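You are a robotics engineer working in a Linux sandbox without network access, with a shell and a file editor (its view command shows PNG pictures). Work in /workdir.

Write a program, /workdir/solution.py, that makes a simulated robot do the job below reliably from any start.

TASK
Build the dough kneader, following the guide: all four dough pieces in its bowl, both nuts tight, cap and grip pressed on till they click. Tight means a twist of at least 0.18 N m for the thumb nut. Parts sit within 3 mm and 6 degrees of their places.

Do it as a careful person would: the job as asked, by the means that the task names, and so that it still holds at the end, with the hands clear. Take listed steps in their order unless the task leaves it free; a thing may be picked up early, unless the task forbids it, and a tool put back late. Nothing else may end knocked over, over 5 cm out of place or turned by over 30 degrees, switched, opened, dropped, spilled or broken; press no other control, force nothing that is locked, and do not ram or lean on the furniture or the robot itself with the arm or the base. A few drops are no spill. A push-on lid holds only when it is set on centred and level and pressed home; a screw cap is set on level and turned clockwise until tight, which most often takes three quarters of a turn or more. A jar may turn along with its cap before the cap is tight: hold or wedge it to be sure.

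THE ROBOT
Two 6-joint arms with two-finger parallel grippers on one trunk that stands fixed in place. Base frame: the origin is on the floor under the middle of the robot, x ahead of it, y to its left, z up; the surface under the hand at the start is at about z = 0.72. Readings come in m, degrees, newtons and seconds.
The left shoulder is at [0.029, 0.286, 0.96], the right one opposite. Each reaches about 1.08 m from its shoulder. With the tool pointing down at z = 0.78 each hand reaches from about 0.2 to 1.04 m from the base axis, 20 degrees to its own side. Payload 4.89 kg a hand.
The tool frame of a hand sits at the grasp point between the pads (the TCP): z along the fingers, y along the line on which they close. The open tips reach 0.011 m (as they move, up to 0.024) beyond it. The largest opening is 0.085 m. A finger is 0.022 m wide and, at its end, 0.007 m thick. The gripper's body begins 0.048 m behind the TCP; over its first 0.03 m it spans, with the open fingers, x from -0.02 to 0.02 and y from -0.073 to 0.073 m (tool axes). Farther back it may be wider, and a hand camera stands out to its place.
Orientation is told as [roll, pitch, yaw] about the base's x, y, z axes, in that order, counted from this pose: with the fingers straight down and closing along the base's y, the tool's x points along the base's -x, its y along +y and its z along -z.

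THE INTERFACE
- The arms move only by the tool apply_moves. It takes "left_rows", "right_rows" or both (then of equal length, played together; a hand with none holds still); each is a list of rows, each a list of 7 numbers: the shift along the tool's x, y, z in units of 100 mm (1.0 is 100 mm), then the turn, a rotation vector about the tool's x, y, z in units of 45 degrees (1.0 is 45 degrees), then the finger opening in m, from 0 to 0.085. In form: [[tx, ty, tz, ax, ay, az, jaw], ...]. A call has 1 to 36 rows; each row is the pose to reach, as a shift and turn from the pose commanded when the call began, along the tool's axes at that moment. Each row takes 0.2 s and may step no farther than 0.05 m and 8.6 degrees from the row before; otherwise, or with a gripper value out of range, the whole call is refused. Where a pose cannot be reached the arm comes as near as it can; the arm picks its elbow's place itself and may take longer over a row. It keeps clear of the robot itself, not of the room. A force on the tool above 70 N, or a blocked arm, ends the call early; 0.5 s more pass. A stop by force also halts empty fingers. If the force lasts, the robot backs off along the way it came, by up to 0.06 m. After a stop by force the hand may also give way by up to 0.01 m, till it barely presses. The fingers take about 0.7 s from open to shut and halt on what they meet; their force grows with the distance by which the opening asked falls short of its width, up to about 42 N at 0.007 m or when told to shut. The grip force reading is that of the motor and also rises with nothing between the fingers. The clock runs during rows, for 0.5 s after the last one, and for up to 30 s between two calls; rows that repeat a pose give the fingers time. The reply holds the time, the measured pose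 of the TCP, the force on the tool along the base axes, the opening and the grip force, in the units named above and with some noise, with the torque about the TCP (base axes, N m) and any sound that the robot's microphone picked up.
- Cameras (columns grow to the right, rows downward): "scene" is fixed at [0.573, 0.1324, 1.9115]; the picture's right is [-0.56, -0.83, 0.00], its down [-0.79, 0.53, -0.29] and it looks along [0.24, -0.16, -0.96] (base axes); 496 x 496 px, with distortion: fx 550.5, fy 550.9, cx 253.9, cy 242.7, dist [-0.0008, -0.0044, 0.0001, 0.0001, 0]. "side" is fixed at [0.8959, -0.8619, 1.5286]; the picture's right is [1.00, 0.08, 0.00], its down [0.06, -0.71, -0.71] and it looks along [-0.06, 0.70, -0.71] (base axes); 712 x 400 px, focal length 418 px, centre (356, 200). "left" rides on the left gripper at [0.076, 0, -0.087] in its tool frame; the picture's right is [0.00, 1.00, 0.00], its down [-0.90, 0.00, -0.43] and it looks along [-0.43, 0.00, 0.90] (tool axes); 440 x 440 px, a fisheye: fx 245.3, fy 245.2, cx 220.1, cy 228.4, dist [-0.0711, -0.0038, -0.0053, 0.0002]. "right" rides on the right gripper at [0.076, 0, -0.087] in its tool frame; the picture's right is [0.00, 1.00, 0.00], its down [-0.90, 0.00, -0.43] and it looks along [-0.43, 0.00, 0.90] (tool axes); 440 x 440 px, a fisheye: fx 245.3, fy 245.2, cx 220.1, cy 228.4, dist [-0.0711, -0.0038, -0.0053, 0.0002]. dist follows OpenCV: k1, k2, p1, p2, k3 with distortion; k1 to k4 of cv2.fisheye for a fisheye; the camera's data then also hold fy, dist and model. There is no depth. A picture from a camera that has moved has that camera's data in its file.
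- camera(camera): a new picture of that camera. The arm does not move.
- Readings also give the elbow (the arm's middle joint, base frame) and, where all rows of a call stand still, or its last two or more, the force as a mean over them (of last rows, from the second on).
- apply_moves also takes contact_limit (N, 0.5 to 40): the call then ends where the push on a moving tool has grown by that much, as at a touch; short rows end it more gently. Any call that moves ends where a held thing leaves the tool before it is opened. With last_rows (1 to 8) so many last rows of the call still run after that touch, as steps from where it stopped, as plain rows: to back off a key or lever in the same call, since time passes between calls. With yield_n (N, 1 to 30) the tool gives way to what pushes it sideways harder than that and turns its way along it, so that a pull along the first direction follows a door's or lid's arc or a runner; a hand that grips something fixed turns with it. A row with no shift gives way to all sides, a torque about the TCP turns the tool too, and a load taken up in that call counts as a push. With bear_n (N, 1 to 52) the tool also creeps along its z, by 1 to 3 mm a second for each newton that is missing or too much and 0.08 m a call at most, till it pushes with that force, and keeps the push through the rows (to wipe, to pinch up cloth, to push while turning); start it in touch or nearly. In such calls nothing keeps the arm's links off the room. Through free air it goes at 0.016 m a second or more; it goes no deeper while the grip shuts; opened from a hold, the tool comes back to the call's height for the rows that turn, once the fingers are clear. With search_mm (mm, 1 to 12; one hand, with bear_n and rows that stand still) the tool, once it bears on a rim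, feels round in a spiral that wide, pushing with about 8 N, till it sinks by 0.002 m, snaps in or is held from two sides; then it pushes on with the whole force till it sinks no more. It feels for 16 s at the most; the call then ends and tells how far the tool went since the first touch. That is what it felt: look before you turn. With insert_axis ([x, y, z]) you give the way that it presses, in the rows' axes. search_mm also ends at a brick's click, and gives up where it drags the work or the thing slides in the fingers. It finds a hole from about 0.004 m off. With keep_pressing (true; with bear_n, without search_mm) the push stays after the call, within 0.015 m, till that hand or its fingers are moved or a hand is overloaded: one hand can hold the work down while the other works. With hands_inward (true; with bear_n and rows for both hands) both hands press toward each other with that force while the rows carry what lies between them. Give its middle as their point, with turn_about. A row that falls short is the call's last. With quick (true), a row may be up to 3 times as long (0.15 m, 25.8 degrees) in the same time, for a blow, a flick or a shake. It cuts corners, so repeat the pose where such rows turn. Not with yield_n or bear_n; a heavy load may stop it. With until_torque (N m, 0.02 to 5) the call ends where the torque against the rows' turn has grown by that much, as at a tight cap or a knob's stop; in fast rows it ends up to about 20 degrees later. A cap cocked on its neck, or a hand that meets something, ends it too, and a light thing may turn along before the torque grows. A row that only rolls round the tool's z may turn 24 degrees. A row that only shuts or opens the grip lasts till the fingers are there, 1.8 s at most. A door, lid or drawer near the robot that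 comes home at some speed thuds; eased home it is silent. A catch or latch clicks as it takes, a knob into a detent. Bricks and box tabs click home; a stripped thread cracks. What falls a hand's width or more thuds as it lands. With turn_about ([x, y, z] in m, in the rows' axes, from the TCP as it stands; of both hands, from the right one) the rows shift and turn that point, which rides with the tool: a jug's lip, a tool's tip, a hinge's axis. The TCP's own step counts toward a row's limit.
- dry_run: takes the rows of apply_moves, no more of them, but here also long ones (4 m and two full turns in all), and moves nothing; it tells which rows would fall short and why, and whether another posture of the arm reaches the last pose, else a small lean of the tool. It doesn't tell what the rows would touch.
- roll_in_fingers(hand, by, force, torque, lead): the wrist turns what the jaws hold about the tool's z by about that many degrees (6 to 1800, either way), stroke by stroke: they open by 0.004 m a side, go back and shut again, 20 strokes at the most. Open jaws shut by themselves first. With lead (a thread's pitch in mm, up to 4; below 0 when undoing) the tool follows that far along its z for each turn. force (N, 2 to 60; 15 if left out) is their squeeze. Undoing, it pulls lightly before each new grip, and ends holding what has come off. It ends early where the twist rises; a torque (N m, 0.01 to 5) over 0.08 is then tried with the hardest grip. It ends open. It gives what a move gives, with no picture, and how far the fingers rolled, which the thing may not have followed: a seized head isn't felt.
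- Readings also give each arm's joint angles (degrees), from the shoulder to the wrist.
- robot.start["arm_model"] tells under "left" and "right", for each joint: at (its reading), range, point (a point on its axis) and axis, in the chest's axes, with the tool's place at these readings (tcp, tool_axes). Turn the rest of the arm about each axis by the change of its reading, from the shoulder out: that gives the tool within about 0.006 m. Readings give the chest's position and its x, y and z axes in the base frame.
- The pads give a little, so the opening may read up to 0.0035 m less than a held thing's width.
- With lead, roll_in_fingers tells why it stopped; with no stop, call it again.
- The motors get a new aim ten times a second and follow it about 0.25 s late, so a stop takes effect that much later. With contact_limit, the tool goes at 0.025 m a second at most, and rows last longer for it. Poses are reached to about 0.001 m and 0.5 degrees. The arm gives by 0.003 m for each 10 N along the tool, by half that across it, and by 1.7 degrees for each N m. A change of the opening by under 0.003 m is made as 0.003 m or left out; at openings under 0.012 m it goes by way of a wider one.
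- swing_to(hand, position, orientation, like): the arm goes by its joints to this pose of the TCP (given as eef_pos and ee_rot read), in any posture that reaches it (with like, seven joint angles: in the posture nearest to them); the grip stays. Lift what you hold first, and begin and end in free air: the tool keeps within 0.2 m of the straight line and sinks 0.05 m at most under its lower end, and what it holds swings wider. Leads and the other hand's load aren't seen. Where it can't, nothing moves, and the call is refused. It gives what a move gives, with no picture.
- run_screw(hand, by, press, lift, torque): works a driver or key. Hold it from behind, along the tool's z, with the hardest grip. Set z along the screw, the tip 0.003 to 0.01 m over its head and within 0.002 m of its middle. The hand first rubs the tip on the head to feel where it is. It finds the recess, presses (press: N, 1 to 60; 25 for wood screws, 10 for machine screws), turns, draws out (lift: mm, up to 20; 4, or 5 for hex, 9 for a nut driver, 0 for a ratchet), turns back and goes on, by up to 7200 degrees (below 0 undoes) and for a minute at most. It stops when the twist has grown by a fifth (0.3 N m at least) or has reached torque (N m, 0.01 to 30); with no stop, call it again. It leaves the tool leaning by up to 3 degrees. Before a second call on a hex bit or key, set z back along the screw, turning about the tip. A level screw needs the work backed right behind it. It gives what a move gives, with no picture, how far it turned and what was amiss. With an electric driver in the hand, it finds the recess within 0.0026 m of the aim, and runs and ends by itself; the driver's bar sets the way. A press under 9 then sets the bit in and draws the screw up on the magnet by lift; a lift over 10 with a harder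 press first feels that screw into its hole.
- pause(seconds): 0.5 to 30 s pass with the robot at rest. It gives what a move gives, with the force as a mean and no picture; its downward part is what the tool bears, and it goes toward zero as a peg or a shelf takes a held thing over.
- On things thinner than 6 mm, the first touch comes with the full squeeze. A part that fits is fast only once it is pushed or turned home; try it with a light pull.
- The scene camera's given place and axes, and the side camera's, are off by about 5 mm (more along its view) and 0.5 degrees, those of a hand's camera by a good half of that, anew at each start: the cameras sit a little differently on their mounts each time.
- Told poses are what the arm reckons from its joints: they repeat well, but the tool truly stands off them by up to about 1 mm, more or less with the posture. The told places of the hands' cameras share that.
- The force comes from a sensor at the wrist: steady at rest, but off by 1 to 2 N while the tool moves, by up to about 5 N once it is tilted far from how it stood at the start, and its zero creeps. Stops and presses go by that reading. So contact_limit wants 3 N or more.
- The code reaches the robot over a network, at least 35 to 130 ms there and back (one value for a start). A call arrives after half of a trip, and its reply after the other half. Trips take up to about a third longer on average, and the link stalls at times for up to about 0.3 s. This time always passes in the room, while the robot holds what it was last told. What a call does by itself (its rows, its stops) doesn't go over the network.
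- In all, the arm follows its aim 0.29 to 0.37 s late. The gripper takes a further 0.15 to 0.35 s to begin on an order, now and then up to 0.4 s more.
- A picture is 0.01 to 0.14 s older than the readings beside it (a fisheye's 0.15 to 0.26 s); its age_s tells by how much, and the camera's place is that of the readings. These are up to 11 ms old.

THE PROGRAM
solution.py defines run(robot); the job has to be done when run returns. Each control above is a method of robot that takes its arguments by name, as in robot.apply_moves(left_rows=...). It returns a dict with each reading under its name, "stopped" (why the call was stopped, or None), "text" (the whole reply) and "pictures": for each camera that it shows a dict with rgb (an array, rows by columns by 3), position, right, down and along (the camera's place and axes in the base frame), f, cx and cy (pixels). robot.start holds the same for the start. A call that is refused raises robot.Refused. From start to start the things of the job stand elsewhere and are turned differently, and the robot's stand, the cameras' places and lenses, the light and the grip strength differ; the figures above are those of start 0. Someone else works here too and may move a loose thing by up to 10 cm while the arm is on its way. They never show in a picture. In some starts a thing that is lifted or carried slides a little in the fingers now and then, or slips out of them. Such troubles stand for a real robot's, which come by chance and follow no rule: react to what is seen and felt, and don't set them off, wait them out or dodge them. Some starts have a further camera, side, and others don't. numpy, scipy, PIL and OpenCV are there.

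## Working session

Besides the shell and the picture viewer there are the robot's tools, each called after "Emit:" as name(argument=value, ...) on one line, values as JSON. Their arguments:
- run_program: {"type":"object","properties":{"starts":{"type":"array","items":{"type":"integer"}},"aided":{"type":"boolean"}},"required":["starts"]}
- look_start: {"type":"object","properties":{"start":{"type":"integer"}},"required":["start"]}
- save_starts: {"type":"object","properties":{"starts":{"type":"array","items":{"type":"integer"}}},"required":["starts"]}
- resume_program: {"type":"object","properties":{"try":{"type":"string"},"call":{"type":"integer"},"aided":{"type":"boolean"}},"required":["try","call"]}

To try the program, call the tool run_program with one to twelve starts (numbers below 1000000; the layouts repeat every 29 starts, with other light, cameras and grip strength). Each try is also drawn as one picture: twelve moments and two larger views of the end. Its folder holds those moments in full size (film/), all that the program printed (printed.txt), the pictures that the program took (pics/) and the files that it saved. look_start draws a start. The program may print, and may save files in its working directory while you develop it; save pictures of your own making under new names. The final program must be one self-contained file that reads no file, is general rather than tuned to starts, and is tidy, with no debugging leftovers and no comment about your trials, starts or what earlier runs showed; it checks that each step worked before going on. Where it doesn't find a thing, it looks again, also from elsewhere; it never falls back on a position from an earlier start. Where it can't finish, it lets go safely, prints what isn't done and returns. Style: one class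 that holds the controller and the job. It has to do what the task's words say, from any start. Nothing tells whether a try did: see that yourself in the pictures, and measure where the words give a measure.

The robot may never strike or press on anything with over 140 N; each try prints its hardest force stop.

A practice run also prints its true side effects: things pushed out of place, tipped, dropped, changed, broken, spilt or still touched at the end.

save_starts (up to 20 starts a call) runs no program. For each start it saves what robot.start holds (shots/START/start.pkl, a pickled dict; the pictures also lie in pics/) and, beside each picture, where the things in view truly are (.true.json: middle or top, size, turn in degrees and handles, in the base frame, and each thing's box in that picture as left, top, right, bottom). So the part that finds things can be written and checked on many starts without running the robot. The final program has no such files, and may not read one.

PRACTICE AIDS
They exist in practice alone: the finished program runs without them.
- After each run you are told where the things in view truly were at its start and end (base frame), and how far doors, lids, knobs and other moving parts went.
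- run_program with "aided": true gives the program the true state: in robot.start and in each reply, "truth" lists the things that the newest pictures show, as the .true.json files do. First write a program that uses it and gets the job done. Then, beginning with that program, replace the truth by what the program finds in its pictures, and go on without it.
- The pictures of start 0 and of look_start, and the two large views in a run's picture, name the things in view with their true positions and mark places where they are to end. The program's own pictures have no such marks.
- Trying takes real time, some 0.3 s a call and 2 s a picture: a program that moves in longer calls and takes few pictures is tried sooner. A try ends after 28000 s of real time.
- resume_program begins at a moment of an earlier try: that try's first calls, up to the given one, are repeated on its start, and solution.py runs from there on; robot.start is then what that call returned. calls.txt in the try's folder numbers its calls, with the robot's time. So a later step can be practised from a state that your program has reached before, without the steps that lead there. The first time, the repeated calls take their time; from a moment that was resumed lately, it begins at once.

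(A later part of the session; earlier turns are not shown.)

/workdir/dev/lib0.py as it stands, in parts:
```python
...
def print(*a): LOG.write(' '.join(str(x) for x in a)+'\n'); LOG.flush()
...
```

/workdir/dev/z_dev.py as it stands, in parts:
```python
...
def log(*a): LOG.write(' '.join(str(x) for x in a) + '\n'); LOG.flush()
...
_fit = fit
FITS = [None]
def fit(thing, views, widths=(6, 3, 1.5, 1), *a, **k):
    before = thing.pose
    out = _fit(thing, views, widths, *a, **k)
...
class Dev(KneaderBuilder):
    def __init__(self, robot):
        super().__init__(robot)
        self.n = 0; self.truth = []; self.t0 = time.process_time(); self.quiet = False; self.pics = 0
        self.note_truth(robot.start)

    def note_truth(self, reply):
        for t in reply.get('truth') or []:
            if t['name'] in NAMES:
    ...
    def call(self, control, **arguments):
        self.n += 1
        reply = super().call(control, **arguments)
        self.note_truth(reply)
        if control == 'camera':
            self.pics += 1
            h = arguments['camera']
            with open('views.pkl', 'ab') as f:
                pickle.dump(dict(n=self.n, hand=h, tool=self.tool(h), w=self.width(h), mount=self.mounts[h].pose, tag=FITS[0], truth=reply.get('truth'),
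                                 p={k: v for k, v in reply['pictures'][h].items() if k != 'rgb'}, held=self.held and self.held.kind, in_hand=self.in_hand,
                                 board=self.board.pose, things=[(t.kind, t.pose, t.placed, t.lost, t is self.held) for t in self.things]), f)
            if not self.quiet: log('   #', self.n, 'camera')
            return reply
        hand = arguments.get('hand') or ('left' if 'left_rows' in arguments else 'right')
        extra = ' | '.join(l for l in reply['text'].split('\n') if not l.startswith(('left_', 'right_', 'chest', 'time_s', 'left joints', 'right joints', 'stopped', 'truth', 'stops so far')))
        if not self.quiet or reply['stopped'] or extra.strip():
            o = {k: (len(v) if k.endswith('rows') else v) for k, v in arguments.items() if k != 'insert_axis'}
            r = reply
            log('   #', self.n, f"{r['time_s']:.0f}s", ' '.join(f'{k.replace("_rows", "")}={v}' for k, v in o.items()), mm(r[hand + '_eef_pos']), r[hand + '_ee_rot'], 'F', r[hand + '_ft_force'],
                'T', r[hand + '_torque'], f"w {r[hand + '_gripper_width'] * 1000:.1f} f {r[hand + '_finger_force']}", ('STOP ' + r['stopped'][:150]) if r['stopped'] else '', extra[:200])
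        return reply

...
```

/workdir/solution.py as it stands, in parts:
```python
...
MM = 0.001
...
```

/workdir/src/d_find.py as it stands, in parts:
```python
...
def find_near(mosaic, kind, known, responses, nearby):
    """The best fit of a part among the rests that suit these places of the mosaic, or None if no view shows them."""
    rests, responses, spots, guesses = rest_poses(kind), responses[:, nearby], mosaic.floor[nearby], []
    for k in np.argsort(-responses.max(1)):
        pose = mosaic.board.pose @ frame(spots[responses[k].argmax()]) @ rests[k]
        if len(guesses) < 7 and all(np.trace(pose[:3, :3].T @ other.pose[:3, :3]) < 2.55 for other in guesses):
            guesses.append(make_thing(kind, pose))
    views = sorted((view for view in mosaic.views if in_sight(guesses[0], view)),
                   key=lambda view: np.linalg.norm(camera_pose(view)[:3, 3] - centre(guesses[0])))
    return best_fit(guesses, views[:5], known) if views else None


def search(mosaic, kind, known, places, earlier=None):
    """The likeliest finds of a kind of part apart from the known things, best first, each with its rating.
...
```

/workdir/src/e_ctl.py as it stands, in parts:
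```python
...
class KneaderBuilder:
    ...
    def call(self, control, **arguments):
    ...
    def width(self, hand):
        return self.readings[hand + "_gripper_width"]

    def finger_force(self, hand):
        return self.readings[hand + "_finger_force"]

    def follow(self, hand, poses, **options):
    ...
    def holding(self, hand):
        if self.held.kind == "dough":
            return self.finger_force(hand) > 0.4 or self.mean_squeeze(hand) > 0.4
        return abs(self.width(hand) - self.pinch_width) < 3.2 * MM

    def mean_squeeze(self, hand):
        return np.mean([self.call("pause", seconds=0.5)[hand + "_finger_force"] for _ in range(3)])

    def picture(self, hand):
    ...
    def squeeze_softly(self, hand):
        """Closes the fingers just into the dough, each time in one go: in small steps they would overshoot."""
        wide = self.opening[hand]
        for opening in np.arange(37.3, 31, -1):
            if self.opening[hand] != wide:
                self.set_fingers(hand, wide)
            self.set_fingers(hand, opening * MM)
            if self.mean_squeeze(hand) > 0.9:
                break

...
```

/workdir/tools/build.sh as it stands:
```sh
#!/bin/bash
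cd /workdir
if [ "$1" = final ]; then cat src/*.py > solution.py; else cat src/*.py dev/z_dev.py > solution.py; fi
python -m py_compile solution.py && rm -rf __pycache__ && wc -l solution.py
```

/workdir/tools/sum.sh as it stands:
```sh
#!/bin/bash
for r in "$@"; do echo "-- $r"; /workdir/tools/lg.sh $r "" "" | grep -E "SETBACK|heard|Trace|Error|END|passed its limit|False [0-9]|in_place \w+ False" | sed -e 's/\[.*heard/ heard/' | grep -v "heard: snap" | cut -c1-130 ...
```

```bash
cd /workdir; sed -i 's/if len(guesses) < 7 and all(np.trace(pose\[:3, :3\].T @ other.pose\[:3, :3\]) < 2.55 for other in guesses):/if len(guesses) < 12 and all(np.trace(pose[:3, :3].T @ other.pose[:3, :3]) < 2.85 for other in guesses):/' src/d_find.py; grep -n "2.85" src/d_find.py; awk '/== advance dough/{f=1} /== advance bar/{f=0} f' runs/030_start90/log.txt | grep -E "^==|inspect|SETB|> pick|> set_down|TRUTH|STOP" | cut -c1-200 | tail -32
```

```text
172:        if len(guesses) < 12 and all(np.trace(pose[:3, :3].T @ other.pose[:3, :3]) < 2.85 for other in guesses):
== advance dough call 123 t 307 cpu 79 pics 45
  inspect left dough  True 0.55 at [657.8 319.2 743.1] lean 0.0 yaw -0 | minus truth [-1.2 0.2 -1.9] tilt 0 yaw -37.0
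  > pick left dough
  > set_down left
== advance dough call 154 t 373 cpu 83 pics 53
  inspect left dough placed True 0.55 at [788.1 -74.4 767.4] lean 0.1 yaw 153 | minus truth [0.1 0.6 -1.6] tilt 0 yaw -98.0
== advance dough call 162 t 390 cpu 85 pics 56
  inspect left dough  True 0.49 at [727.2 242.2 743.4] lean 0.0 yaw 4 | minus truth [-0.8 0.2 -1.6] tilt 0 yaw 50.0
  > pick left dough
  > set_down left
== advance dough call 185 t 438 cpu 86 pics 61
  inspect left dough placed True 0.49 at [799.1 -124.0 768.1] lean 0.4 yaw -127 | minus truth [0.1 1.0 -0.9] tilt 0 yaw 92.0
== advance dough call 192 t 454 cpu 88 pics 64
  inspect right dough  True 0.58 at [609.2 -44.4 735.5] lean 0.0 yaw 8 | minus truth [-0.8 -0.4 -0.5] tilt 0 yaw 161.0
  > pick right dough
  > set_down right
== advance dough call 223 t 526 cpu 90 pics 72
  inspect right dough placed True 0.58 at [798.2 -125.1 767.1] lean 0.6 yaw -127 | minus truth [-0.8 -0.1 -1.9] tilt 0 yaw 92.0
== advance dough call 230 t 541 cpu 93 pics 75
  inspect left dough  True 0.46 at [698.6 142.0 743.1] lean 0.0 yaw -2 | minus truth [-0.4 0.0 -1.9] tilt 0 yaw 27.0
  > pick left dough
  > set_down left
== advance dough call 259 t 601 cpu 95 pics 80
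  inspect right dough  True 0.60 at [523.5 -92.7 734.9] lean 0.0 yaw -8 | minus truth [-0.5 -0.7 -1.1] tilt 0 yaw 14.0
  > pick right dough
   # 279 644s right=4 [524.3 -92.9 743.5] [-0.1, -0.1, 21.7] F [-1.4, 0.2, 0.2] T [-0.03, -0.18, 0.02] w 36.7 f 0.5 STOP stopped in row 4 (right hand): the held thing left the tool; the commanded pose
   # 284 652s right=4 [524.3 -92.7 743.5] [-0.1, -0.1, 21.7] F [-1.5, 0.1, -0.1] T [-0.03, -0.21, 0.04] w 35.9 f 1.1 STOP stopped in row 4 (right hand): the held thing left the tool; the commanded pos
  > set_down right
== advance dough call 300 t 683 cpu 96 pics 85
  inspect right dough placed True 0.60 at [788.4 -74.7 766.4] lean 0.4 yaw 133 | minus truth [0.4 0.3 -2.6] tilt 0 yaw -98.0
```

```bash
cd /workdir; python - <<'E'
import re,glob,numpy as np
free=[];held={}
for f in glob.glob('runs/030_*/log.txt')+glob.glob('runs/021_*/log.txt'):
    st=None
    for l in open(f):
        if '> pick' in l: st='pre'; continue
        if '> glance' in l or 'fit ' in l: continue
        m=re.search(r' w ([\d.]+) f ([\d.]+)',l)
        if m and st=='pre':
            if 'contact_limit' in l: free.append(float(m[2]))
            else: st=None
free=np.array(free); print(len(free),free.mean(),free.std(),np.unique(free,return_counts=True))
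E
awk '/== advance dough call 259/{f=1} /== advance dough call 300/{f=0} f' runs/030_start90/log.txt | sed -e 's/\[.*\] w/ w/' | cut -c1-100 | grep "#" | head -34
```

```text
636 0.05864779874213836 0.05884684720502938 (array([0. , 0.1, 0.2]), array([296, 307,  33]))
   views till # 267
   # 270 camera
   # 271 629s right=6 contact_limit=5  w 50.3 f 0.1  
   # 272 632s right=11 contact_limit=5  w 50.3 f 0.1  
   # 273 634s right=4 contact_limit=3  w 50.3 f 0.0  
   # 274 636s right=4  w 37.8 f 1.1  
   # 275 637s seconds=0.5  w 37.8 f 0.8  
   # 276 638s seconds=0.5  w 37.8 f 0.8  
   # 277 639s seconds=0.5  w 37.8 f 1.0  
   # 278 641s right=4  w 50.3 f 0.0  
   # 279 644s right=4  w 36.7 f 0.5 STOP stopped in row 4 (right hand): the held thing left the tool
   # 280 646s seconds=0.5  w 37.1 f 1.0  
   # 281 647s seconds=0.5  w 37.1 f 0.7  
   # 282 648s seconds=0.5  w 37.1 f 0.9  
   # 283 650s right=4  w 49.9 f 0.0  
   # 284 652s right=4  w 35.9 f 1.1 STOP stopped in row 4 (right hand): the held thing left the tool
   # 285 653s seconds=0.5  w 35.9 f 0.8  
   # 286 654s seconds=0.5  w 35.9 f 0.9  
   # 287 655s seconds=0.5  w 35.9 f 0.8  
   # 288 657s right=4  w 49.9 f 0.0  
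   # 289 660s right=4  w 34.7 f 2.1  
   # 290 661s seconds=0.5  w 34.7 f 2.5  
   # 291 662s seconds=0.5  w 34.7 f 1.9  
   # 292 663s seconds=0.5  w 34.7 f 2.3  
   # 293 665s right=5 contact_limit=20  w 34.7 f 1.5  
   # 295 camera
   # 296 675s right=21 contact_limit=5  w 34.7 f 1.7  
   # 297 677s right=7 contact_limit=4  w 34.7 f 1.9  
   # 298 679s right=5 contact_limit=3  w 34.7 f 1.0  
   # 299 681s right=4  w 50.3 f 0.1  
   # 300 683s right=6  w 50.3 f 0.1  
```

```bash
cd /workdir && python - <<'E'
def sub(path, old, new):
    s=open(path).read(); assert s.count(old)==1, (path, old[:50], s.count(old)); open(path,'w').write(s.replace(old,new))
C='src/e_ctl.py'
sub(C,'''            return self.finger_force(hand) > 0.4 or self.mean_squeeze(hand) > 0.4
        return abs(self.width(hand) - self.pinch_width) < 3.2 * MM

    def mean_squeeze(self, hand):
        return np.mean([self.call("pause", seconds=0.5)[hand + "_finger_force"] for _ in range(3)])
''','''            return any(force > 0.25 for force in self.finger_forces(hand, 6))
        return abs(self.width(hand) - self.pinch_width) < 3.2 * MM
''')
sub(C,'''    def finger_force(self, hand):
        return self.readings[hand + "_finger_force"]
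''','''    def finger_forces(self, hand, count):
        """The latest reading of the grip's force, which is noisy, and further ones as they are needed."""
        yield self.readings[hand + "_finger_force"]
        for _ in range(count - 1):
            yield self.call("pause", seconds=0.5)[hand + "_finger_force"]
''')
sub(C,'''np.arange(37.3, 31, -1):''','''np.arange(38.2, 31, -0.9):''')
sub(C,'''            if self.mean_squeeze(hand) > 0.9:''','''            if np.mean(list(self.finger_forces(hand, 4))) > 0.65:''')
D='dev/z_dev.py'
sub(D,'''        self.n += 1
        reply = super().call(control, **arguments)
''','''        self.n += 1
        key = self.active + '_rows'
        if control == 'apply_moves' and self.held and self.quiet and self.held.kind in self.drops and len(arguments.get(key, ())) >= 8:
            self.drops.remove(self.held.kind)
            k = int(self.rng.integers(1, len(arguments[key]) - 3))
            arguments[key] = [r[:6] + [r[6] if i < k else min(0.085, self.pinch_width + 0.02)] for i, r in enumerate(arguments[key][:k + 3])]
            log('  PRACTICE DROP', self.held.kind, 'row', k)
        reply = super().call(control, **arguments)
''')
sub(D,'''        self.note_truth(robot.start)
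''','''        self.note_truth(robot.start)
        self.rng = np.random.default_rng(int(np.asarray(robot.start['pictures']['scene']['rgb']).sum()) if DROPS else 0)
        self.drops = [k for k, p in DROPS.items() if self.rng.random() < p]
''')
sub(D,"FITS = [None]\n","FITS = [None]\nDROPS = {}\n")
E
grep -n "finger_force" src/*.py; tools/build.sh; cat >> solution.py <<'E'
DROPS = dict(bowl=0.5, paddle=0.6, dough=0.5, bar=0.4, nut=0.6, bush=0.6, crank=0.9, cap=0.9, grip=0.9)
E
```

```text
src/e_ctl.py:78:    def finger_forces(self, hand, count):
src/e_ctl.py:80:        yield self.readings[hand + "_finger_force"]
src/e_ctl.py:82:            yield self.call("pause", seconds=0.5)[hand + "_finger_force"]
src/e_ctl.py:118:            return any(force > 0.25 for force in self.finger_forces(hand, 6))
src/e_ctl.py:519:            if np.mean(list(self.finger_forces(hand, 4))) > 0.65:
2060 solution.py
```

Emit:
run_program(starts=[105,106,107,108], aided=true)

```text
start 105: the program ran to its end; ended at 1639 s after 708 calls; force stops 0; side effects: none; picture: runs/031_start105/film.png
truly, at the start (base frame, m): kneader base middle [0.756, -0.138, 0.797], turned -17.0 degrees; kneader bowl middle [0.932, 0.155, 0.769], turned -90.0 degrees; dough paddle middle [0.967, -0.325, 0.797], turned -90.0 degrees; dough piece middle [0.694, 0.318, 0.74], turned 169.0 degrees; dough piece middle [0.714, 0.219, 0.745], turned -4.0 degrees; dough piece middle [0.772, 0.146, 0.745], turned 50.0 degrees; dough piece middle [0.729, 0.01, 0.745], turned 102.0 degrees; cross bar middle [0.88, -0.405, 0.735], turned -86.0 degrees; brass bush middle [0.645, -0.456, 0.73], turned -130.0 degrees; crank arm middle [0.696, -0.295, 0.745], turned -172.0 degrees; thumb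 nut middle [0.972, -0.422, 0.738], turned 138.0 degrees; thumb nut middle [1.031, -0.442, 0.738], turned -171.0 degrees; red cap middle [0.753, -0.518, 0.736], turned 104.0 degrees; wooden grip middle [0.749, 0.353, 0.732], turned 98.0 degrees
truly, at the end (base frame, m): kneader base middle [0.756, -0.138, 0.797], turned -17.0 degrees; kneader bowl middle [0.755, -0.138, 0.788], turned -179.0 degrees; dough paddle middle [0.751, -0.124, 0.821], turned -10.0 degrees; dough piece middle [0.733, -0.102, 0.767], turned -100.0 degrees; dough piece middle [0.785, -0.119, 0.768], turned 38.0 degrees; dough piece middle [0.721, -0.16, 0.767], turned 84.0 degrees; dough piece middle [0.776, -0.171, 0.768], turned 28.0 degrees; cross bar middle [0.791, -0.186, 0.83], turned -34.0 degrees; brass bush middle [0.645, -0.456, 0.73], turned -130.0 degrees; crank arm middle [0.696, -0.295, 0.745], turned -172.0 degrees; thumb nut middle [0.972, -0.422, 0.738], turned 138.0 degrees; thumb nut middle [1.031, -0.442, 0.738], turned -171.0 degrees; red cap middle [0.753, -0.518, 0.736], turned 104.0 degrees; wooden grip middle [0.749, 0.353, 0.732], turned 99.0 degrees; kitchen scale tare button middle [0.275, -0.689, 0.779], slid to -0.0 (shut 0.0, open 0.002); napkin middle [0.662, 0.488, 0.72], its own corners [[0.528, 0.625, 0.721], [0.524, 0.364, 0.721], [0.787, 0.357, 0.721], [0.791, 0.617, 0.722]], 100% lying open
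truly, parts that move: kitchen scale tare button slides from 0 (shut) to 2 (open) mm: -0 at the start, -0 to -0 on the way, -0 at the end
Not done: bar, nut, nut, bush, crank, cap, grip (the bar is not to be found).

start 106: the program ran to its end; ended at 930 s after 426 calls; force stops 0; side effects: none; picture: runs/031_start106/film.png
truly, at the start (base frame, m): kneader base middle [0.785, -0.052, 0.798], turned -28.0 degrees; kneader bowl middle [0.882, 0.205, 0.769], turned -90.0 degrees; dough paddle middle [0.917, -0.275, 0.797], turned -90.0 degrees; dough piece middle [0.664, 0.297, 0.745], turned 101.0 degrees; dough piece middle [0.583, 0.228, 0.736], turned -67.0 degrees; dough piece middle [0.749, 0.163, 0.745], turned 7.0 degrees; dough piece middle [0.644, 0.113, 0.74], turned 11.0 degrees; cross bar middle [0.822, -0.34, 0.735], turned -90.0 degrees; brass bush middle [0.601, -0.355, 0.73], turned 149.0 degrees; crank arm middle [0.724, -0.243, 0.747], turned 55.0 degrees; thumb nut middle [0.969, -0.302, 0.738], turned -25.0 degrees; thumb nut middle [0.967, -0.459, 0.738], turned -20.0 degrees; red cap middle [0.58, -0.502, 0.727], turned -42.0 degrees; wooden grip middle [0.844, 0.318, 0.741], turned -6.0 degrees
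truly, at the end (base frame, m): kneader base middle [0.785, -0.052, 0.798], turned -28.0 degrees; kneader bowl middle [0.785, -0.051, 0.789], turned -105.0 degrees; dough paddle middle [0.525, -0.185, 0.73], turned -72.0 degrees; dough piece middle [0.664, 0.297, 0.745], turned 101.0 degrees; dough piece middle [0.583, 0.228, 0.736], turned -67.0 degrees; dough piece middle [0.749, 0.163, 0.745], turned 7.0 degrees; dough piece middle [0.644, 0.113, 0.74], turned 11.0 degrees; cross bar middle [0.822, -0.34, 0.735], turned -90.0 degrees; brass bush middle [0.601, -0.355, 0.73], turned 149.0 degrees; crank arm middle [0.724, -0.243, 0.747], turned 55.0 degrees; thumb nut middle [0.98, -0.326, 0.738], turned 29.0 degrees; thumb nut middle [0.967, -0.459, 0.738], turned -20.0 degrees; red cap middle [0.58, -0.502, 0.727], turned -42.0 degrees; wooden grip middle [0.843, 0.312, 0.741], turned -85.0 degrees; napkin middle [0.611, 0.539, 0.72], its own corners [[0.478, 0.675, 0.721], [0.474, 0.415, 0.721], [0.737, 0.408, 0.721], [0.741, 0.668, 0.722]], 100% lying open; kitchen scale tare button middle [0.225, -0.639, 0.779], slid to -0.0 (shut 0.0, open 0.002)
truly, parts that move: kitchen scale tare button slides from 0 (shut) to 2 (open) mm: -0 at the start, -0 to -0 on the way, -0 at the end
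Not done: paddle, dough, dough, dough, dough, bar, nut, nut, bush, crank, cap, grip (the part slipped out of the fingers).

start 107: the program ran to its end; ended at 875 s after 395 calls; force stops 0; side effects: none; picture: runs/031_start107/film.png
truly, at the start (base frame, m): kneader base middle [0.822, -0.1, 0.798], turned -90.0 degrees; kneader bowl middle [0.882, 0.155, 0.769], turned -90.0 degrees; dough paddle middle [0.917, -0.325, 0.797], turned -90.0 degrees; dough piece middle [0.74, 0.19, 0.745], turned 9.0 degrees; dough piece middle [0.599, 0.182, 0.736], turned 73.0 degrees; dough piece middle [0.663, 0.135, 0.745], turned -97.0 degrees; dough piece middle [0.593, -0.039, 0.736], turned 9.0 degrees; cross bar middle [0.891, -0.432, 0.735], turned 180.0 degrees; brass bush middle [0.588, -0.453, 0.73], turned 52.0 degrees; crank arm middle [0.618, -0.117, 0.743], turned 10.0 degrees; thumb nut middle [0.983, -0.496, 0.738], turned 69.0 degrees; thumb nut middle [1.006, -0.357, 0.733], turned 111.0 degrees; red cap middle [0.636, -0.598, 0.727], turned -50.0 degrees; wooden grip middle [0.783, 0.327, 0.741], turned 7.0 degrees
truly, at the end (base frame, m): kneader base middle [0.822, -0.1, 0.798], turned -90.0 degrees; kneader bowl middle [0.821, -0.099, 0.789], turned -54.0 degrees; dough paddle middle [0.543, -0.288, 0.73], turned -95.0 degrees; dough piece middle [0.74, 0.19, 0.745], turned 9.0 degrees; dough piece middle [0.599, 0.182, 0.736], turned 73.0 degrees; dough piece middle [0.663, 0.135, 0.745], turned -97.0 degrees; dough piece middle [0.593, -0.039, 0.736], turned 9.0 degrees; cross bar middle [0.891, -0.432, 0.735], turned 180.0 degrees; brass bush middle [0.588, -0.453, 0.73], turned 52.0 degrees; crank arm middle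 [0.618, -0.117, 0.743], turned 10.0 degrees; thumb nut middle [0.983, -0.496, 0.738], turned 69.0 degrees; thumb nut middle [1.006, -0.357, 0.733], turned 111.0 degrees; red cap middle [0.636, -0.598, 0.727], turned -50.0 degrees; wooden grip middle [0.784, 0.321, 0.741], turned -72.0 degrees; napkin middle [0.611, 0.489, 0.72], its own corners [[0.478, 0.625, 0.721], [0.474, 0.365, 0.721], [0.737, 0.358, 0.721], [0.741, 0.618, 0.722]], 100% lying open; kitchen scale tare button middle [0.225, -0.689, 0.779], slid to -0.0 (shut 0.0, open 0.002)
truly, parts that move: kitchen scale tare button slides from 0 (shut) to 2 (open) mm: -0 at the start, -0 to -0 on the way, -0 at the end
Not done: paddle, dough, dough, dough, dough, bar, nut, nut, bush, crank, cap, grip (the part slipped out of the fingers).

start 108: the program ran to its end; ended at 2884 s after 1083 calls; force stops 0; side effects: none; picture: runs/031_start108/film.png
truly, at the start (base frame, m): kneader base middle [0.722, -0.068, 0.797], turned -11.0 degrees; kneader bowl middle [0.882, 0.155, 0.769], turned -90.0 degrees; dough paddle middle [0.917, -0.325, 0.797], turned -90.0 degrees; dough piece middle [0.643, 0.155, 0.74], turned -33.0 degrees; dough piece middle [0.756, 0.229, 0.745], turned -178.0 degrees; dough piece middle [0.722, 0.146, 0.745], turned 50.0 degrees; dough piece middle [0.73, 0.074, 0.745], turned 120.0 degrees; cross bar middle [0.825, -0.431, 0.735], turned -78.0 degrees; brass bush middle [0.577, -0.382, 0.73], turned 145.0 degrees; crank arm middle [0.636, -0.233, 0.742], turned 97.0 degrees; thumb nut middle [1.007, -0.348, 0.733], turned 83.0 degrees; thumb nut middle [1.005, -0.49, 0.733], turned 89.0 degrees; red cap middle [0.708, -0.539, 0.736], turned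 -55.0 degrees; wooden grip middle [0.841, 0.271, 0.741], turned -4.0 degrees
truly, at the end (base frame, m): kneader base middle [0.721, -0.068, 0.797], turned -10.0 degrees; kneader bowl middle [0.722, -0.067, 0.788], turned -117.0 degrees; dough paddle middle [0.721, -0.067, 0.82], turned -12.0 degrees; dough piece middle [0.689, -0.091, 0.767], turned -50.0 degrees; dough piece middle [0.741, -0.101, 0.768], turned 139.0 degrees; dough piece middle [0.693, -0.037, 0.767], turned 16.0 degrees; dough piece middle [0.753, -0.043, 0.768], turned -147.0 degrees; cross bar middle [0.72, -0.068, 0.848], turned -10.0 degrees; brass bush middle [0.72, -0.068, 0.853], turned -124.0 degrees; crank arm middle [0.656, -0.192, 0.742], turned 76.0 degrees; thumb nut middle [0.825, -0.088, 0.864], turned 121.0 degrees; thumb nut middle [0.616, -0.049, 0.861], turned 32.0 degrees; red cap middle [0.708, -0.539, 0.736], turned -55.0 degrees; wooden grip middle [0.841, 0.271, 0.741], turned -4.0 degrees; napkin middle [0.612, 0.488, 0.72], its own corners [[0.478, 0.625, 0.721], [0.474, 0.365, 0.721], [0.737, 0.357, 0.721], [0.741, 0.617, 0.722]], 100% lying open; kitchen scale tare button middle [0.225, -0.689, 0.779], slid to -0.0 (shut 0.0, open 0.002)
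truly, parts that move: kitchen scale tare button slides from 0 (shut) to 2 (open) mm: -0 at the start, -0 to -0 on the way, -0 at the end
Not done: crank, cap, grip (there is no way to take hold of the crank).
```

```bash
cd /workdir; for r in 106 107; do echo "--- $r"; grep -E "^==|inspect|SETB|> pick|> set_down|> insert|PRACTICE|heard" runs/031_start$r/log.txt | sed -e 's/\[.*heard/ heard/' | cut -c1-170 | sed -n 3,34p; done
```

```text
--- 106
  inspect right base  True 0.56 at [784.0 -50.6 798.0] lean 0.3 yaw -28 | minus truth [-1.0 1.4 -0.0] tilt 0 yaw -28.0
== advance bowl call 56 t 146 cpu 70 pics 23
  inspect left bowl  True 0.56 at [882.1 206.1 769.1] lean 0.5 yaw 1 | minus truth [0.1 1.1 0.1] tilt 0 yaw -90.0
  > pick left bowl
  > insert left
== advance bowl call 84 t 209 cpu 73 pics 31
  inspect left bowl placed True 0.54 at [785.8 -49.4 789.2] lean 0.3 yaw -12 | minus truth [0.8 1.6 0.2] tilt 0 yaw -105.0
== advance paddle call 90 t 222 cpu 74 pics 34
  inspect right paddle  True 0.52 at [917.4 -273.3 796.3] lean 0.2 yaw 90 | minus truth [0.4 1.7 -0.7] tilt 0 yaw -90.0
  > pick right paddle
  > insert right
  PRACTICE DROP paddle row 12
  SETBACK the part slipped out of the fingers
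== advance paddle call 112 t 277 cpu 79 pics 41
  inspect right paddle  True 0.62 at [951.0 -228.1 739.5] lean 94.8 yaw 16 | minus truth [0.0 1.9 -0.5] tilt 95 yaw -164.0
  > pick right paddle
  > set_down right
== advance paddle call 142 t 354 cpu 101 pics 50
  inspect right paddle  True 0.52 at [525.8 -184.6 731.4] lean 94.2 yaw 90 | minus truth [-0.2 1.4 1.4] tilt 95 yaw -90.0
  > pick right paddle
  > set_down right
== advance paddle call 162 t 390 cpu 104 pics 55
  inspect right paddle  True 0.55 at [524.0 -183.0 731.2] lean 94.3 yaw 105 | minus truth [-0.0 1.0 1.2] tilt 95 yaw -75.0
  > pick right paddle
  > set_down right
== advance paddle call 182 t 427 cpu 107 pics 60
  inspect right paddle  True 0.54 at [524.5 -183.1 731.5] lean 94.2 yaw 90 | minus truth [-0.5 0.9 1.5] tilt 95 yaw -90.0
  > pick right paddle
  SETBACK the part slipped out of the fingers
== advance paddle call 245 t 560 cpu 156 pics 84
  inspect right paddle  True 0.58 at [525.8 -178.5 731.2] lean 94.0 yaw 92 | minus truth [-0.2 1.5 0.2] tilt 95 yaw -88.0
  > pick right paddle
--- 107
  inspect right base  True 0.55 at [821.3 -98.8 797.5] lean 0.8 yaw 90 | minus truth [-0.7 1.2 -0.5] tilt 0 yaw -90.0
== advance bowl call 56 t 152 cpu 72 pics 23
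  inspect left bowl  True 0.53 at [882.3 155.3 769.2] lean 0.4 yaw -5 | minus truth [0.3 0.3 0.2] tilt 0 yaw -90.0
  > pick left bowl
  > insert left
== advance bowl call 84 t 214 cpu 74 pics 31
  inspect left bowl placed True 0.56 at [822.2 -98.5 789.3] lean 0.6 yaw 34 | minus truth [1.2 0.5 0.3] tilt 0 yaw -54.0
== advance paddle call 90 t 222 cpu 75 pics 34
  inspect right paddle  True 0.50 at [917.7 -323.7 796.9] lean 0.2 yaw 90 | minus truth [0.7 1.3 -0.1] tilt 0 yaw -90.0
  > pick right paddle
  > insert right
  PRACTICE DROP paddle row 10
   # 111 278s right=13  heard: thud
  SETBACK the part slipped out of the fingers
== advance paddle call 111 t 278 cpu 80 pics 41
  inspect right paddle  True 0.56 at [959.9 -216.4 776.6] lean 79.0 yaw 78 | minus truth [0.9 1.6 0.6] tilt 79 yaw -102.0
  > pick right paddle
  > set_down right
== advance paddle call 140 t 352 cpu 100 pics 50
  inspect right paddle  False 0.56 at [542.9 -287.1 756.0] lean 79.5 yaw 78 | minus truth [-9.1 3.9 25.0] tilt 95 yaw -98.0
  inspect right paddle  True 0.56 at [553.1 -289.4 730.9] lean 94.5 yaw 82 | minus truth [1.1 1.6 -0.1] tilt 95 yaw -98.0
  > pick right paddle
  > set_down right
== advance paddle call 174 t 434 cpu 123 pics 62
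  inspect right paddle  True 0.55 at [543.1 -286.5 731.3] lean 94.4 yaw 82 | minus truth [0.1 1.5 1.3] tilt 95 yaw -98.0
  > pick right paddle
  > set_down right
== advance paddle call 194 t 473 cpu 126 pics 67
  inspect right paddle  True 0.55 at [543.2 -285.7 731.4] lean 94.3 yaw 83 | minus truth [0.2 1.3 1.4] tilt 95 yaw -97.0
  > pick right paddle
  > set_down right
== advance paddle call 214 t 512 cpu 128 pics 72
```

```bash
cd /workdir; for r in 105 108; do echo "--- $r"; grep -E "inspect|SETB|PRACTICE|heard|END" runs/031_start$r/log.txt | sed -e 's/\[.*heard/ heard/' | grep -v "placed True" | cut -c1-150 | head -64; done
```

```text
--- 105
  inspect right base  True 0.53 at [753.5 -136.5 797.3] lean 1.3 yaw -17 | minus truth [-2.5 1.5 0.3] tilt 1 yaw -17.0
  inspect left bowl  True 0.50 at [932.8 153.1 770.4] lean 0.8 yaw 2 | minus truth [0.8 -1.9 1.4] tilt 0 yaw -90.0
  PRACTICE DROP bowl row 7
   # 77 192s left=10  heard: thud
  SETBACK the part slipped out of the fingers
  inspect left bowl  True 0.51 at [943.6 146.0 770.3] lean 0.7 yaw 3 | minus truth [0.6 -1.0 1.3] tilt 0 yaw -113.0
  inspect right paddle  True 0.54 at [965.9 -324.1 797.4] lean 0.1 yaw 90 | minus truth [-1.1 0.9 0.4] tilt 0 yaw -90.0
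  PRACTICE DROP paddle row 1
  SETBACK the part slipped out of the fingers
  inspect right paddle  True 0.54 at [964.5 -324.2 797.6] lean 0.0 yaw 87 | minus truth [-0.5 0.8 0.6] tilt 0 yaw -93.0
  inspect left dough  True 0.55 at [695.9 317.0 739.1] lean 0.0 yaw 3 | minus truth [1.9 -1.0 -0.9] tilt 27 yaw 169.0
  PRACTICE DROP dough row 8
   # 194 462s left=11  heard: thud
  SETBACK the part slipped out of the fingers
  inspect left dough  True 0.56 at [821.7 26.2 748.9] lean 0.0 yaw 11 | minus truth [0.7 -0.8 4.9] tilt 163 yaw -58.0
  inspect left dough  True 0.50 at [772.8 144.1 743.7] lean 0.0 yaw -2 | minus truth [0.8 -1.9 -1.3] tilt 0 yaw 50.0
  inspect left dough  True 0.53 at [714.1 217.7 743.6] lean 0.0 yaw 1 | minus truth [0.1 -1.3 -1.4] tilt 0 yaw -4.0
  inspect left dough  True 0.60 at [729.7 8.8 744.6] lean 0.0 yaw -0 | minus truth [0.7 -1.2 -0.4] tilt 0 yaw 102.0
  inspect right dough  True 0.63 at [573.2 -23.3 735.6] lean 0.0 yaw 16 | minus truth [-1.8 0.7 -0.4] tilt 0 yaw 118.0
  inspect right bar  True 0.71 at [878.8 -404.0 735.6] lean 0.2 yaw 94 | minus truth [-1.2 1.0 0.6] tilt 0 yaw -86.0
  SETBACK the bar seems to have moved
  inspect right bar  False 0.71 at [878.8 -404.0 735.6] lean 0.2 yaw 94 | minus truth [-20.2 -50.0 0.6] tilt 0 yaw -85.0
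  inspect right bar  True 0.75 at [898.0 -353.0 735.6] lean 0.4 yaw 95 | minus truth [-1.0 1.0 0.6] tilt 0 yaw -85.0
  PRACTICE DROP bar row 16
  SETBACK the part slipped out of the fingers
  inspect right bar  False 0.27 at [700.9 -261.2 743.0] lean 90.6 yaw 91 | minus truth [-90.1 -75.2 -87.0] tilt 163 yaw -34.0
  inspect right bar  False 0.27 at [726.6 -270.8 728.2] lean 5.4 yaw 90 | minus truth [-64.4 -84.8 -101.8] tilt 163 yaw -34.0
  inspect right bar placed False 0.27 at [752.5 -137.4 850.3] lean 0.6 yaw -17 | minus truth [-38.5 48.6 20.3] tilt 163 yaw -34.0
  inspect left bar  False 0.27 at [1057.5 227.9 737.0] lean 38.0 yaw 91 | minus truth [266.5 413.9 -93.0] tilt 163 yaw -34.0
  inspect left bar  False 0.27 at [701.5 232.1 742.4] lean 89.2 yaw 90 | minus truth [-89.5 418.1 -87.6] tilt 163 yaw -34.0
  inspect right bar  False 0.27 at [700.8 -262.0 743.8] lean 90.8 yaw 90 | minus truth [-90.2 -76.0 -86.2] tilt 163 yaw -34.0
  inspect right bar placed False 0.27 at [752.2 -136.7 850.3] lean 0.8 yaw -17 | minus truth [-38.8 49.3 20.3] tilt 163 yaw -34.0
  inspect right bar placed False 0.27 at [753.1 -137.2 850.0] lean 0.7 yaw -17 | minus truth [-37.9 48.8 20.0] tilt 163 yaw -34.0
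  inspect left bar  False 0.27 at [703.5 225.7 739.9] lean 100.4 yaw 90 | minus truth [-87.5 411.7 -90.1] tilt 163 yaw -34.0
  inspect left bar  False 0.27 at [704.6 281.5 740.4] lean 100.3 yaw 89 | minus truth [-86.4 467.5 -89.6] tilt 163 yaw -34.0
  inspect left bar  False 0.27 at [802.5 460.6 741.3] lean 91.3 yaw 92 | minus truth [11.5 646.6 -88.7] tilt 163 yaw -34.0
  inspect right bar placed False 0.27 at [752.2 -136.9 849.7] lean 0.7 yaw -17 | minus truth [-38.8 49.1 19.7] tilt 163 yaw -34.0
END call 708 t 1639 cpu 272 pics 248
--- 108
  inspect right base  True 0.55 at [720.6 -68.6 796.6] lean 0.8 yaw -11 | minus truth [-1.4 -0.6 -0.4] tilt 1 yaw -11.0
  inspect left bowl  True 0.56 at [881.8 155.2 768.3] lean 0.4 yaw 1 | minus truth [-0.2 0.2 -0.7] tilt 0 yaw -90.0
  inspect right paddle  True 0.54 at [917.0 -326.2 796.2] lean 0.1 yaw 90 | minus truth [-0.0 -1.2 -0.8] tilt 0 yaw -90.0
  PRACTICE DROP paddle row 1
  SETBACK the part slipped out of the fingers
  inspect right paddle  True 0.50 at [914.7 -322.2 796.3] lean 0.1 yaw 87 | minus truth [-0.3 -1.2 -0.7] tilt 0 yaw -93.0
  SETBACK the part slipped out of the fingers
  inspect right paddle  True 0.54 at [914.6 -321.4 796.7] lean 0.2 yaw 91 | minus truth [-0.4 -1.4 -0.3] tilt 0 yaw -89.0
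  inspect left dough  True 0.63 at [643.7 155.8 739.1] lean 0.0 yaw -0 | minus truth [0.7 0.8 -0.9] tilt 25 yaw -33.0
  PRACTICE DROP dough row 9
   # 247 606s left=12  heard: thud
  SETBACK the part slipped out of the fingers
  inspect left dough  True 0.65 at [683.8 110.5 744.2] lean 0.0 yaw 7 | minus truth [-0.2 0.5 -0.8] tilt 0 yaw -23.0
  SETBACK something is in the hand's way
  inspect left dough  True 0.64 at [684.3 111.7 744.0] lean 0.0 yaw 6 | minus truth [-0.7 0.7 -1.0] tilt 0 yaw -19.0
  inspect left dough  True 0.54 at [721.9 145.8 743.2] lean 0.0 yaw -2 | minus truth [-0.1 -0.2 -1.8] tilt 0 yaw 50.0
  inspect left dough  True 0.55 at [755.5 228.5 743.6] lean 0.0 yaw 2 | minus truth [-0.5 -0.5 -1.4] tilt 0 yaw -178.0
  inspect left dough  True 0.58 at [729.9 73.7 743.6] lean 0.0 yaw -1 | minus truth [-0.1 -0.3 -1.4] tilt 0 yaw 120.0
  inspect right bar  True 0.70 at [824.7 -431.9 735.2] lean 0.1 yaw 103 | minus truth [-0.3 -0.9 0.2] tilt 0 yaw -78.0
  PRACTICE DROP bar row 14
  SETBACK the part slipped out of the fingers
  inspect right bar  True 0.47 at [822.5 -416.7 735.5] lean 0.6 yaw 102 | minus truth [-3.5 14.3 0.5] tilt 0 yaw -78.0
  SETBACK the bar does not go onto its seat
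  inspect right bar  True 0.72 at [826.2 -432.0 735.4] lean 0.2 yaw 103 | minus truth [0.2 -1.0 0.4] tilt 0 yaw -77.0
  inspect right nut  True 0.46 at [1005.6 -490.9 733.4] lean 90.4 yaw 88 | minus truth [0.6 -0.9 0.4] tilt 90 yaw 89.0
  inspect right nut  True 0.63 at [761.4 -387.1 742.9] lean 90.2 yaw 59 | minus truth [-0.6 -1.1 0.9] tilt 90 yaw 60.0
  inspect right nut  True 0.67 at [761.1 -386.4 738.2] lean 0.0 yaw 1 | minus truth [0.1 -0.4 0.2] tilt 0 yaw 8.0
  inspect right nut  True 0.45 at [1007.0 -348.8 734.1] lean 88.0 yaw 84 | minus truth [-0.0 -0.8 1.1] tilt 90 yaw 83.0
  inspect right nut  True 0.59 at [761.6 -385.5 743.0] lean 90.2 yaw 58 | minus truth [-0.4 -0.5 1.0] tilt 90 yaw 59.0
  inspect right nut  True 0.68 at [761.7 -387.3 738.2] lean 0.0 yaw 1 | minus truth [-0.3 -0.3 0.2] tilt 0 yaw 99.0
  inspect right bush  True 0.63 at [576.7 -382.2 730.5] lean 0.0 yaw -1 | minus truth [-0.3 -0.2 0.5] tilt 0 yaw 145.0
  inspect right crank  True 0.53 at [634.6 -233.5 741.8] lean 25.5 yaw 95 | minus truth [-0.4 -0.5 0.8] tilt 21 yaw 95.0
  PRACTICE DROP crank row 11
   # 790 2183s right=14  heard: thud
  SETBACK the part slipped out of the fingers
  inspect right crank  True 0.49 at [675.1 -197.2 741.5] lean 91.8 yaw 76 | minus truth [19.1 -5.2 -0.5] tilt 90 yaw 76.0
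  SETBACK there is no way to take hold of the crank
  inspect right crank  True 0.53 at [655.9 -192.7 742.1] lean 94.2 yaw 76 | minus truth [-0.1 -0.7 0.1] tilt 90 yaw 76.0
  SETBACK there is no way to take hold of the crank
  inspect right crank  True 0.57 at [655.4 -192.2 742.1] lean 91.6 yaw 76 | minus truth [-0.6 -0.2 0.1] tilt 90 yaw 76.0
  SETBACK there is no way to take hold of the crank
  inspect right crank  True 0.50 at [655.2 -191.9 741.9] lean 91.7 yaw 76 | minus truth [-0.8 0.1 -0.1] tilt 90 yaw 76.0
  SETBACK there is no way to take hold of the crank
  inspect right crank  True 0.55 at [655.9 -192.3 742.1] lean 93.7 yaw 76 | minus truth [-0.1 -0.3 0.1] tilt 90 yaw 76.0
  SETBACK there is no way to take hold of the crank
  inspect right crank  True 0.58 at [655.3 -192.2 742.0] lean 91.7 yaw 76 | minus truth [-0.7 -0.2 -0.0] tilt 90 yaw 76.0
  SETBACK there is no way to take hold of the crank
  inspect right crank  True 0.51 at [655.3 -192.2 741.9] lean 91.9 yaw 76 | minus truth [-0.7 -0.2 -0.1] tilt 90 yaw 76.0
  SETBACK there is no way to take hold of the crank
  inspect right crank  True 0.55 at [655.9 -192.5 742.2] lean 94.2 yaw 76 | minus truth [-0.1 -0.5 0.2] tilt 90 yaw 76.0
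  SETBACK there is no way to take hold of the crank
  inspect right crank  True 0.55 at [655.3 -192.3 742.3] lean 91.7 yaw 76 | minus truth [-0.7 -0.3 0.3] tilt 90 yaw 76.0
  SETBACK there is no way to take hold of the crank
  inspect right crank  True 0.51 at [655.3 -192.1 741.8] lean 92.0 yaw 76 | minus truth [-0.7 -0.1 -0.2] tilt 90 yaw 76.0
  SETBACK there is no way to take hold of the crank
  inspect right crank  True 0.53 at [656.3 -192.6 742.1] lean 94.7 yaw 76 | minus truth [0.3 -0.6 0.1] tilt 90 yaw 76.0
  SETBACK there is no way to take hold of the crank
  inspect right crank  True 0.57 at [655.3 -192.3 742.2] lean 91.7 yaw 76 | minus truth [-0.7 -0.3 0.2] tilt 90 yaw 76.0
  SETBACK there is no way to take hold of the crank
  inspect right crank  True 0.51 at [655.3 -191.8 741.8] lean 92.1 yaw 76 | minus truth [-0.7 0.2 -0.2] tilt 90 yaw 76.0
  SETBACK there is no way to take hold of the crank
END call 1083 t 2884 cpu 412 pics 364
```

```bash
cd /workdir; cat /tmp/p2.py; grep -n "def blade" -A8 src/a_geom.py; grep -n "def fingertip" -B1 -A28 src/a_geom.py
```

```text
import sys; sys.path.insert(0,'/workdir/tools')
from full import *
cv2.setNumThreads(1)
class R: start={}
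def tl(t): return f'tilt{angle_between(t[:3,2],-Z):.0f}'
for n in sys.argv[1].split(','):
    bp,m,T=pickle.load(open(f'/tmp/cal2_{n}.pkl','rb'))
    b=KneaderBuilder(R); b.board=make_thing('board',bp); b.things=[make_thing(k,p) for k,p in T]
    for t in b.things: t.pose=settled(t,False)
    base=b.part('base'); H=nearer_hand(centre(base))
    print('== start',n,'layout',int(n)%29,H)
    for it in range(4):
        near,far=sorted(carry(base.pose,np.outer((-POST_X,POST_X),MM*X)),key=lambda p:reach_to(H,p))
        if stud_within_reach(H,far,0.012): break
        t0=time.time(); pull=b.plan_pull(H,base,near,far); print('   pull',pull.way.round(3),[t.kind for t in pull.in_way],round(time.time()-t0,1))
        for part in pull.in_way:
            hand=nearer_hand(centre(part)); crowded=make_relief(b.board,b.ground,b.others(part)+pull.swept)
            tr=choose_transfer(hand,part,b.relief(part),laid_out(free_spots(crowded,part,hand,H),lowered(part)),most_gap=MOST_FALL)
            print('    moved',tr and tr.goal[:3,3].round(3)); part.pose=tr.goal
        class Stop(Exception): pass
        def appr(hand,thing,goal): t=goal@shift(0,0,.05); print('    tool',t[:3,3].round(3),'lean to',round(heading(-t[:3,2])),'cam up' if t[2,0]>0 else 'cam down',arm_joints(hand,t).round()); raise Stop
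        b.approach=appr
        try: b.pull_base(H,base,pull)
        except Stop: pass
        sw=heading(far+pull.way-near)-heading(far-near); base.pose=frame(far+pull.way)@turn(Z,sw)@frame(-far)@base.pose
    if len(sys.argv)>2: continue
    for kind in GUIDE_ORDER:
        for part in b.parts(kind):
            out=f'{kind} lean{lean(part.pose):.0f}:'
            for it in range(5):
                t0=time.time(); hand=nearer_hand(centre(part))
                for b.ground in (WARY_GROUND,BARE_GROUND):
                    f=b.plan_fitting(hand,part,b.relief(part)); tr=f or b.plan_staging(hand,part,b.relief(part))
                    if tr: break
                if not tr: out+=f' NONE({hand},{time.time()-t0:.1f}s)'; part.pose=b.seats(part)[0] if kind!='dough' else part.pose; part.placed=True; break
                out+=f" [{hand[0]} {'FIT' if f else 'stage'}{'' if b.ground is WARY_GROUND else ' bare'} w{tr.width*1000:.0f} {tl(part.pose@tr.grasp)}>{tl(tr.goal@tr.grasp)} ->lean{lean(tr.goal):.0f}"
                if kind=='dough' and f: out+=f" gap{(lowest(make_thing('dough',tr.goal))-b.part('bowl').pose[2,3]-0.0035)*1000:.0f}"
                out+=f' {time.time()-t0:.1f}s]'
                part.pose=tr.goal
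                if f: part.placed=True; break
                part.pose=settled(part,False)
            if 'stage' in out or 'NONE' in out or 'bare' in out: print('  ',out,flush=True)
    grip=b.part('grip'); hand=nearer_hand(centre(grip)); hand=H; helper=OTHER[hand]; b.opening[hand]=0; b.parked={helper}; b.ground=WARY_GROUND
    b.readings[helper+'_joint angles']=np.insert(arm_joints(helper,shift(0.45,-0.52*arm_side(helper)[0],1.05)@TOOL_DOWN),2,0)
    t0=time.time(); tools=b.poses_over(hand,grip,top_of(grip)+0.003); tool,way=b.plan_steadying(hand,tools)
    print('   steady',centre(b.part('cap')).round(3),'crank',round(heading(b.part('crank').pose[:3,0])),'worker',arm_joints(hand,tool).round(),way and (tl(way.touch),round(heading(way.touch[:3,2])),arm_joints(helper,way.touch).round(),'cam up' if way.touch[2,0]>0 else 'cam down'),round(time.time()-t0,1),flush=True)
162:def blade(side):
163-    return block((2.5, 12 * side, 52.6 * side, 2.5), (17.2, 12 * side, 55.3 * side, 2.5),
164-                 (39.7, 47.6 * side, 59.4 * side, 2.5))
165-
166-
167-POST_X, POST_RADIUS, CRANK_PIN_X = 106, 8.9, 61
168-SHAPES = {
169-    "board": shape(block((0, -165, 165, 440), (9, -165, 165, 440)), step=8 * MM),
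170-    "base": shape(
260-
261:def fingertip(opening):
262-    """How far the fingertips reach beyond the TCP."""
263-    return np.interp(opening, [0, 0.03, 0.05, 0.07, 0.085], [0.0241, 0.0237, 0.021, 0.0165, 0.0111])
264-
265-
266-def finger_pieces(opening):
267-    """The pad and the linkage of each finger, as convex pieces: corners in the tool's frame."""
268-    inner, tip = opening / 2 / MM, fingertip(opening) / MM
269-    knee_y, knee_z = np.interp(opening, [0, 0.085], [64, 73]), np.interp(opening, [0, 0.085], [-56, -84])
270-    outlines = [
271-        (11, [(inner, tip), (inner + 8, tip), (inner + 13, tip - 38), (inner, tip - 38)]),
272-        (19, [(inner + 6, tip - 33), (inner + 31, tip - 38), (knee_y, knee_z), (12, -80)])]
273-    return [np.array([(x, side * y, z) for x in (-half, half) for y, z in outline]) * MM
274-            for side in (-1, 1) for half, outline in outlines]
275-
276-
277-def body_pieces():
278-    """The gripper's body, the box on its back and its camera, like finger_pieces."""
279-    boxes = [(-20, 20, 38, -100, -46), (-38, 38, 38, -200, -100), (-56, -30, 19, -118, -78), (30, 102, 15, -122, -79)]
280-    return [np.array([(x, y, z) for x in (x0, x1) for y, z in ((-half, z0), (half, z0), (half, z1), (-half, z1))]) * MM
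281-            for x0, x1, half, z0, z1 in boxes]
282-
283-
284-def skin(piece, step):
285-    """Points on the faces of a six-sided piece."""
286-    corners = piece.reshape(2, 4, 3)[:, [0, 1, 3, 2]].reshape(2, 2, 2, 3)
287-    counts = [int(np.linalg.norm(np.diff(corners, axis=k), axis=-1).max() / step) + 2 for k in range(3)]
288-    parts = lattice(*(np.linspace(0, 1, n) for n in counts)).reshape(-1, 3)
289-    parts = parts[((parts == 0) | (parts == 1)).any(1)]
```

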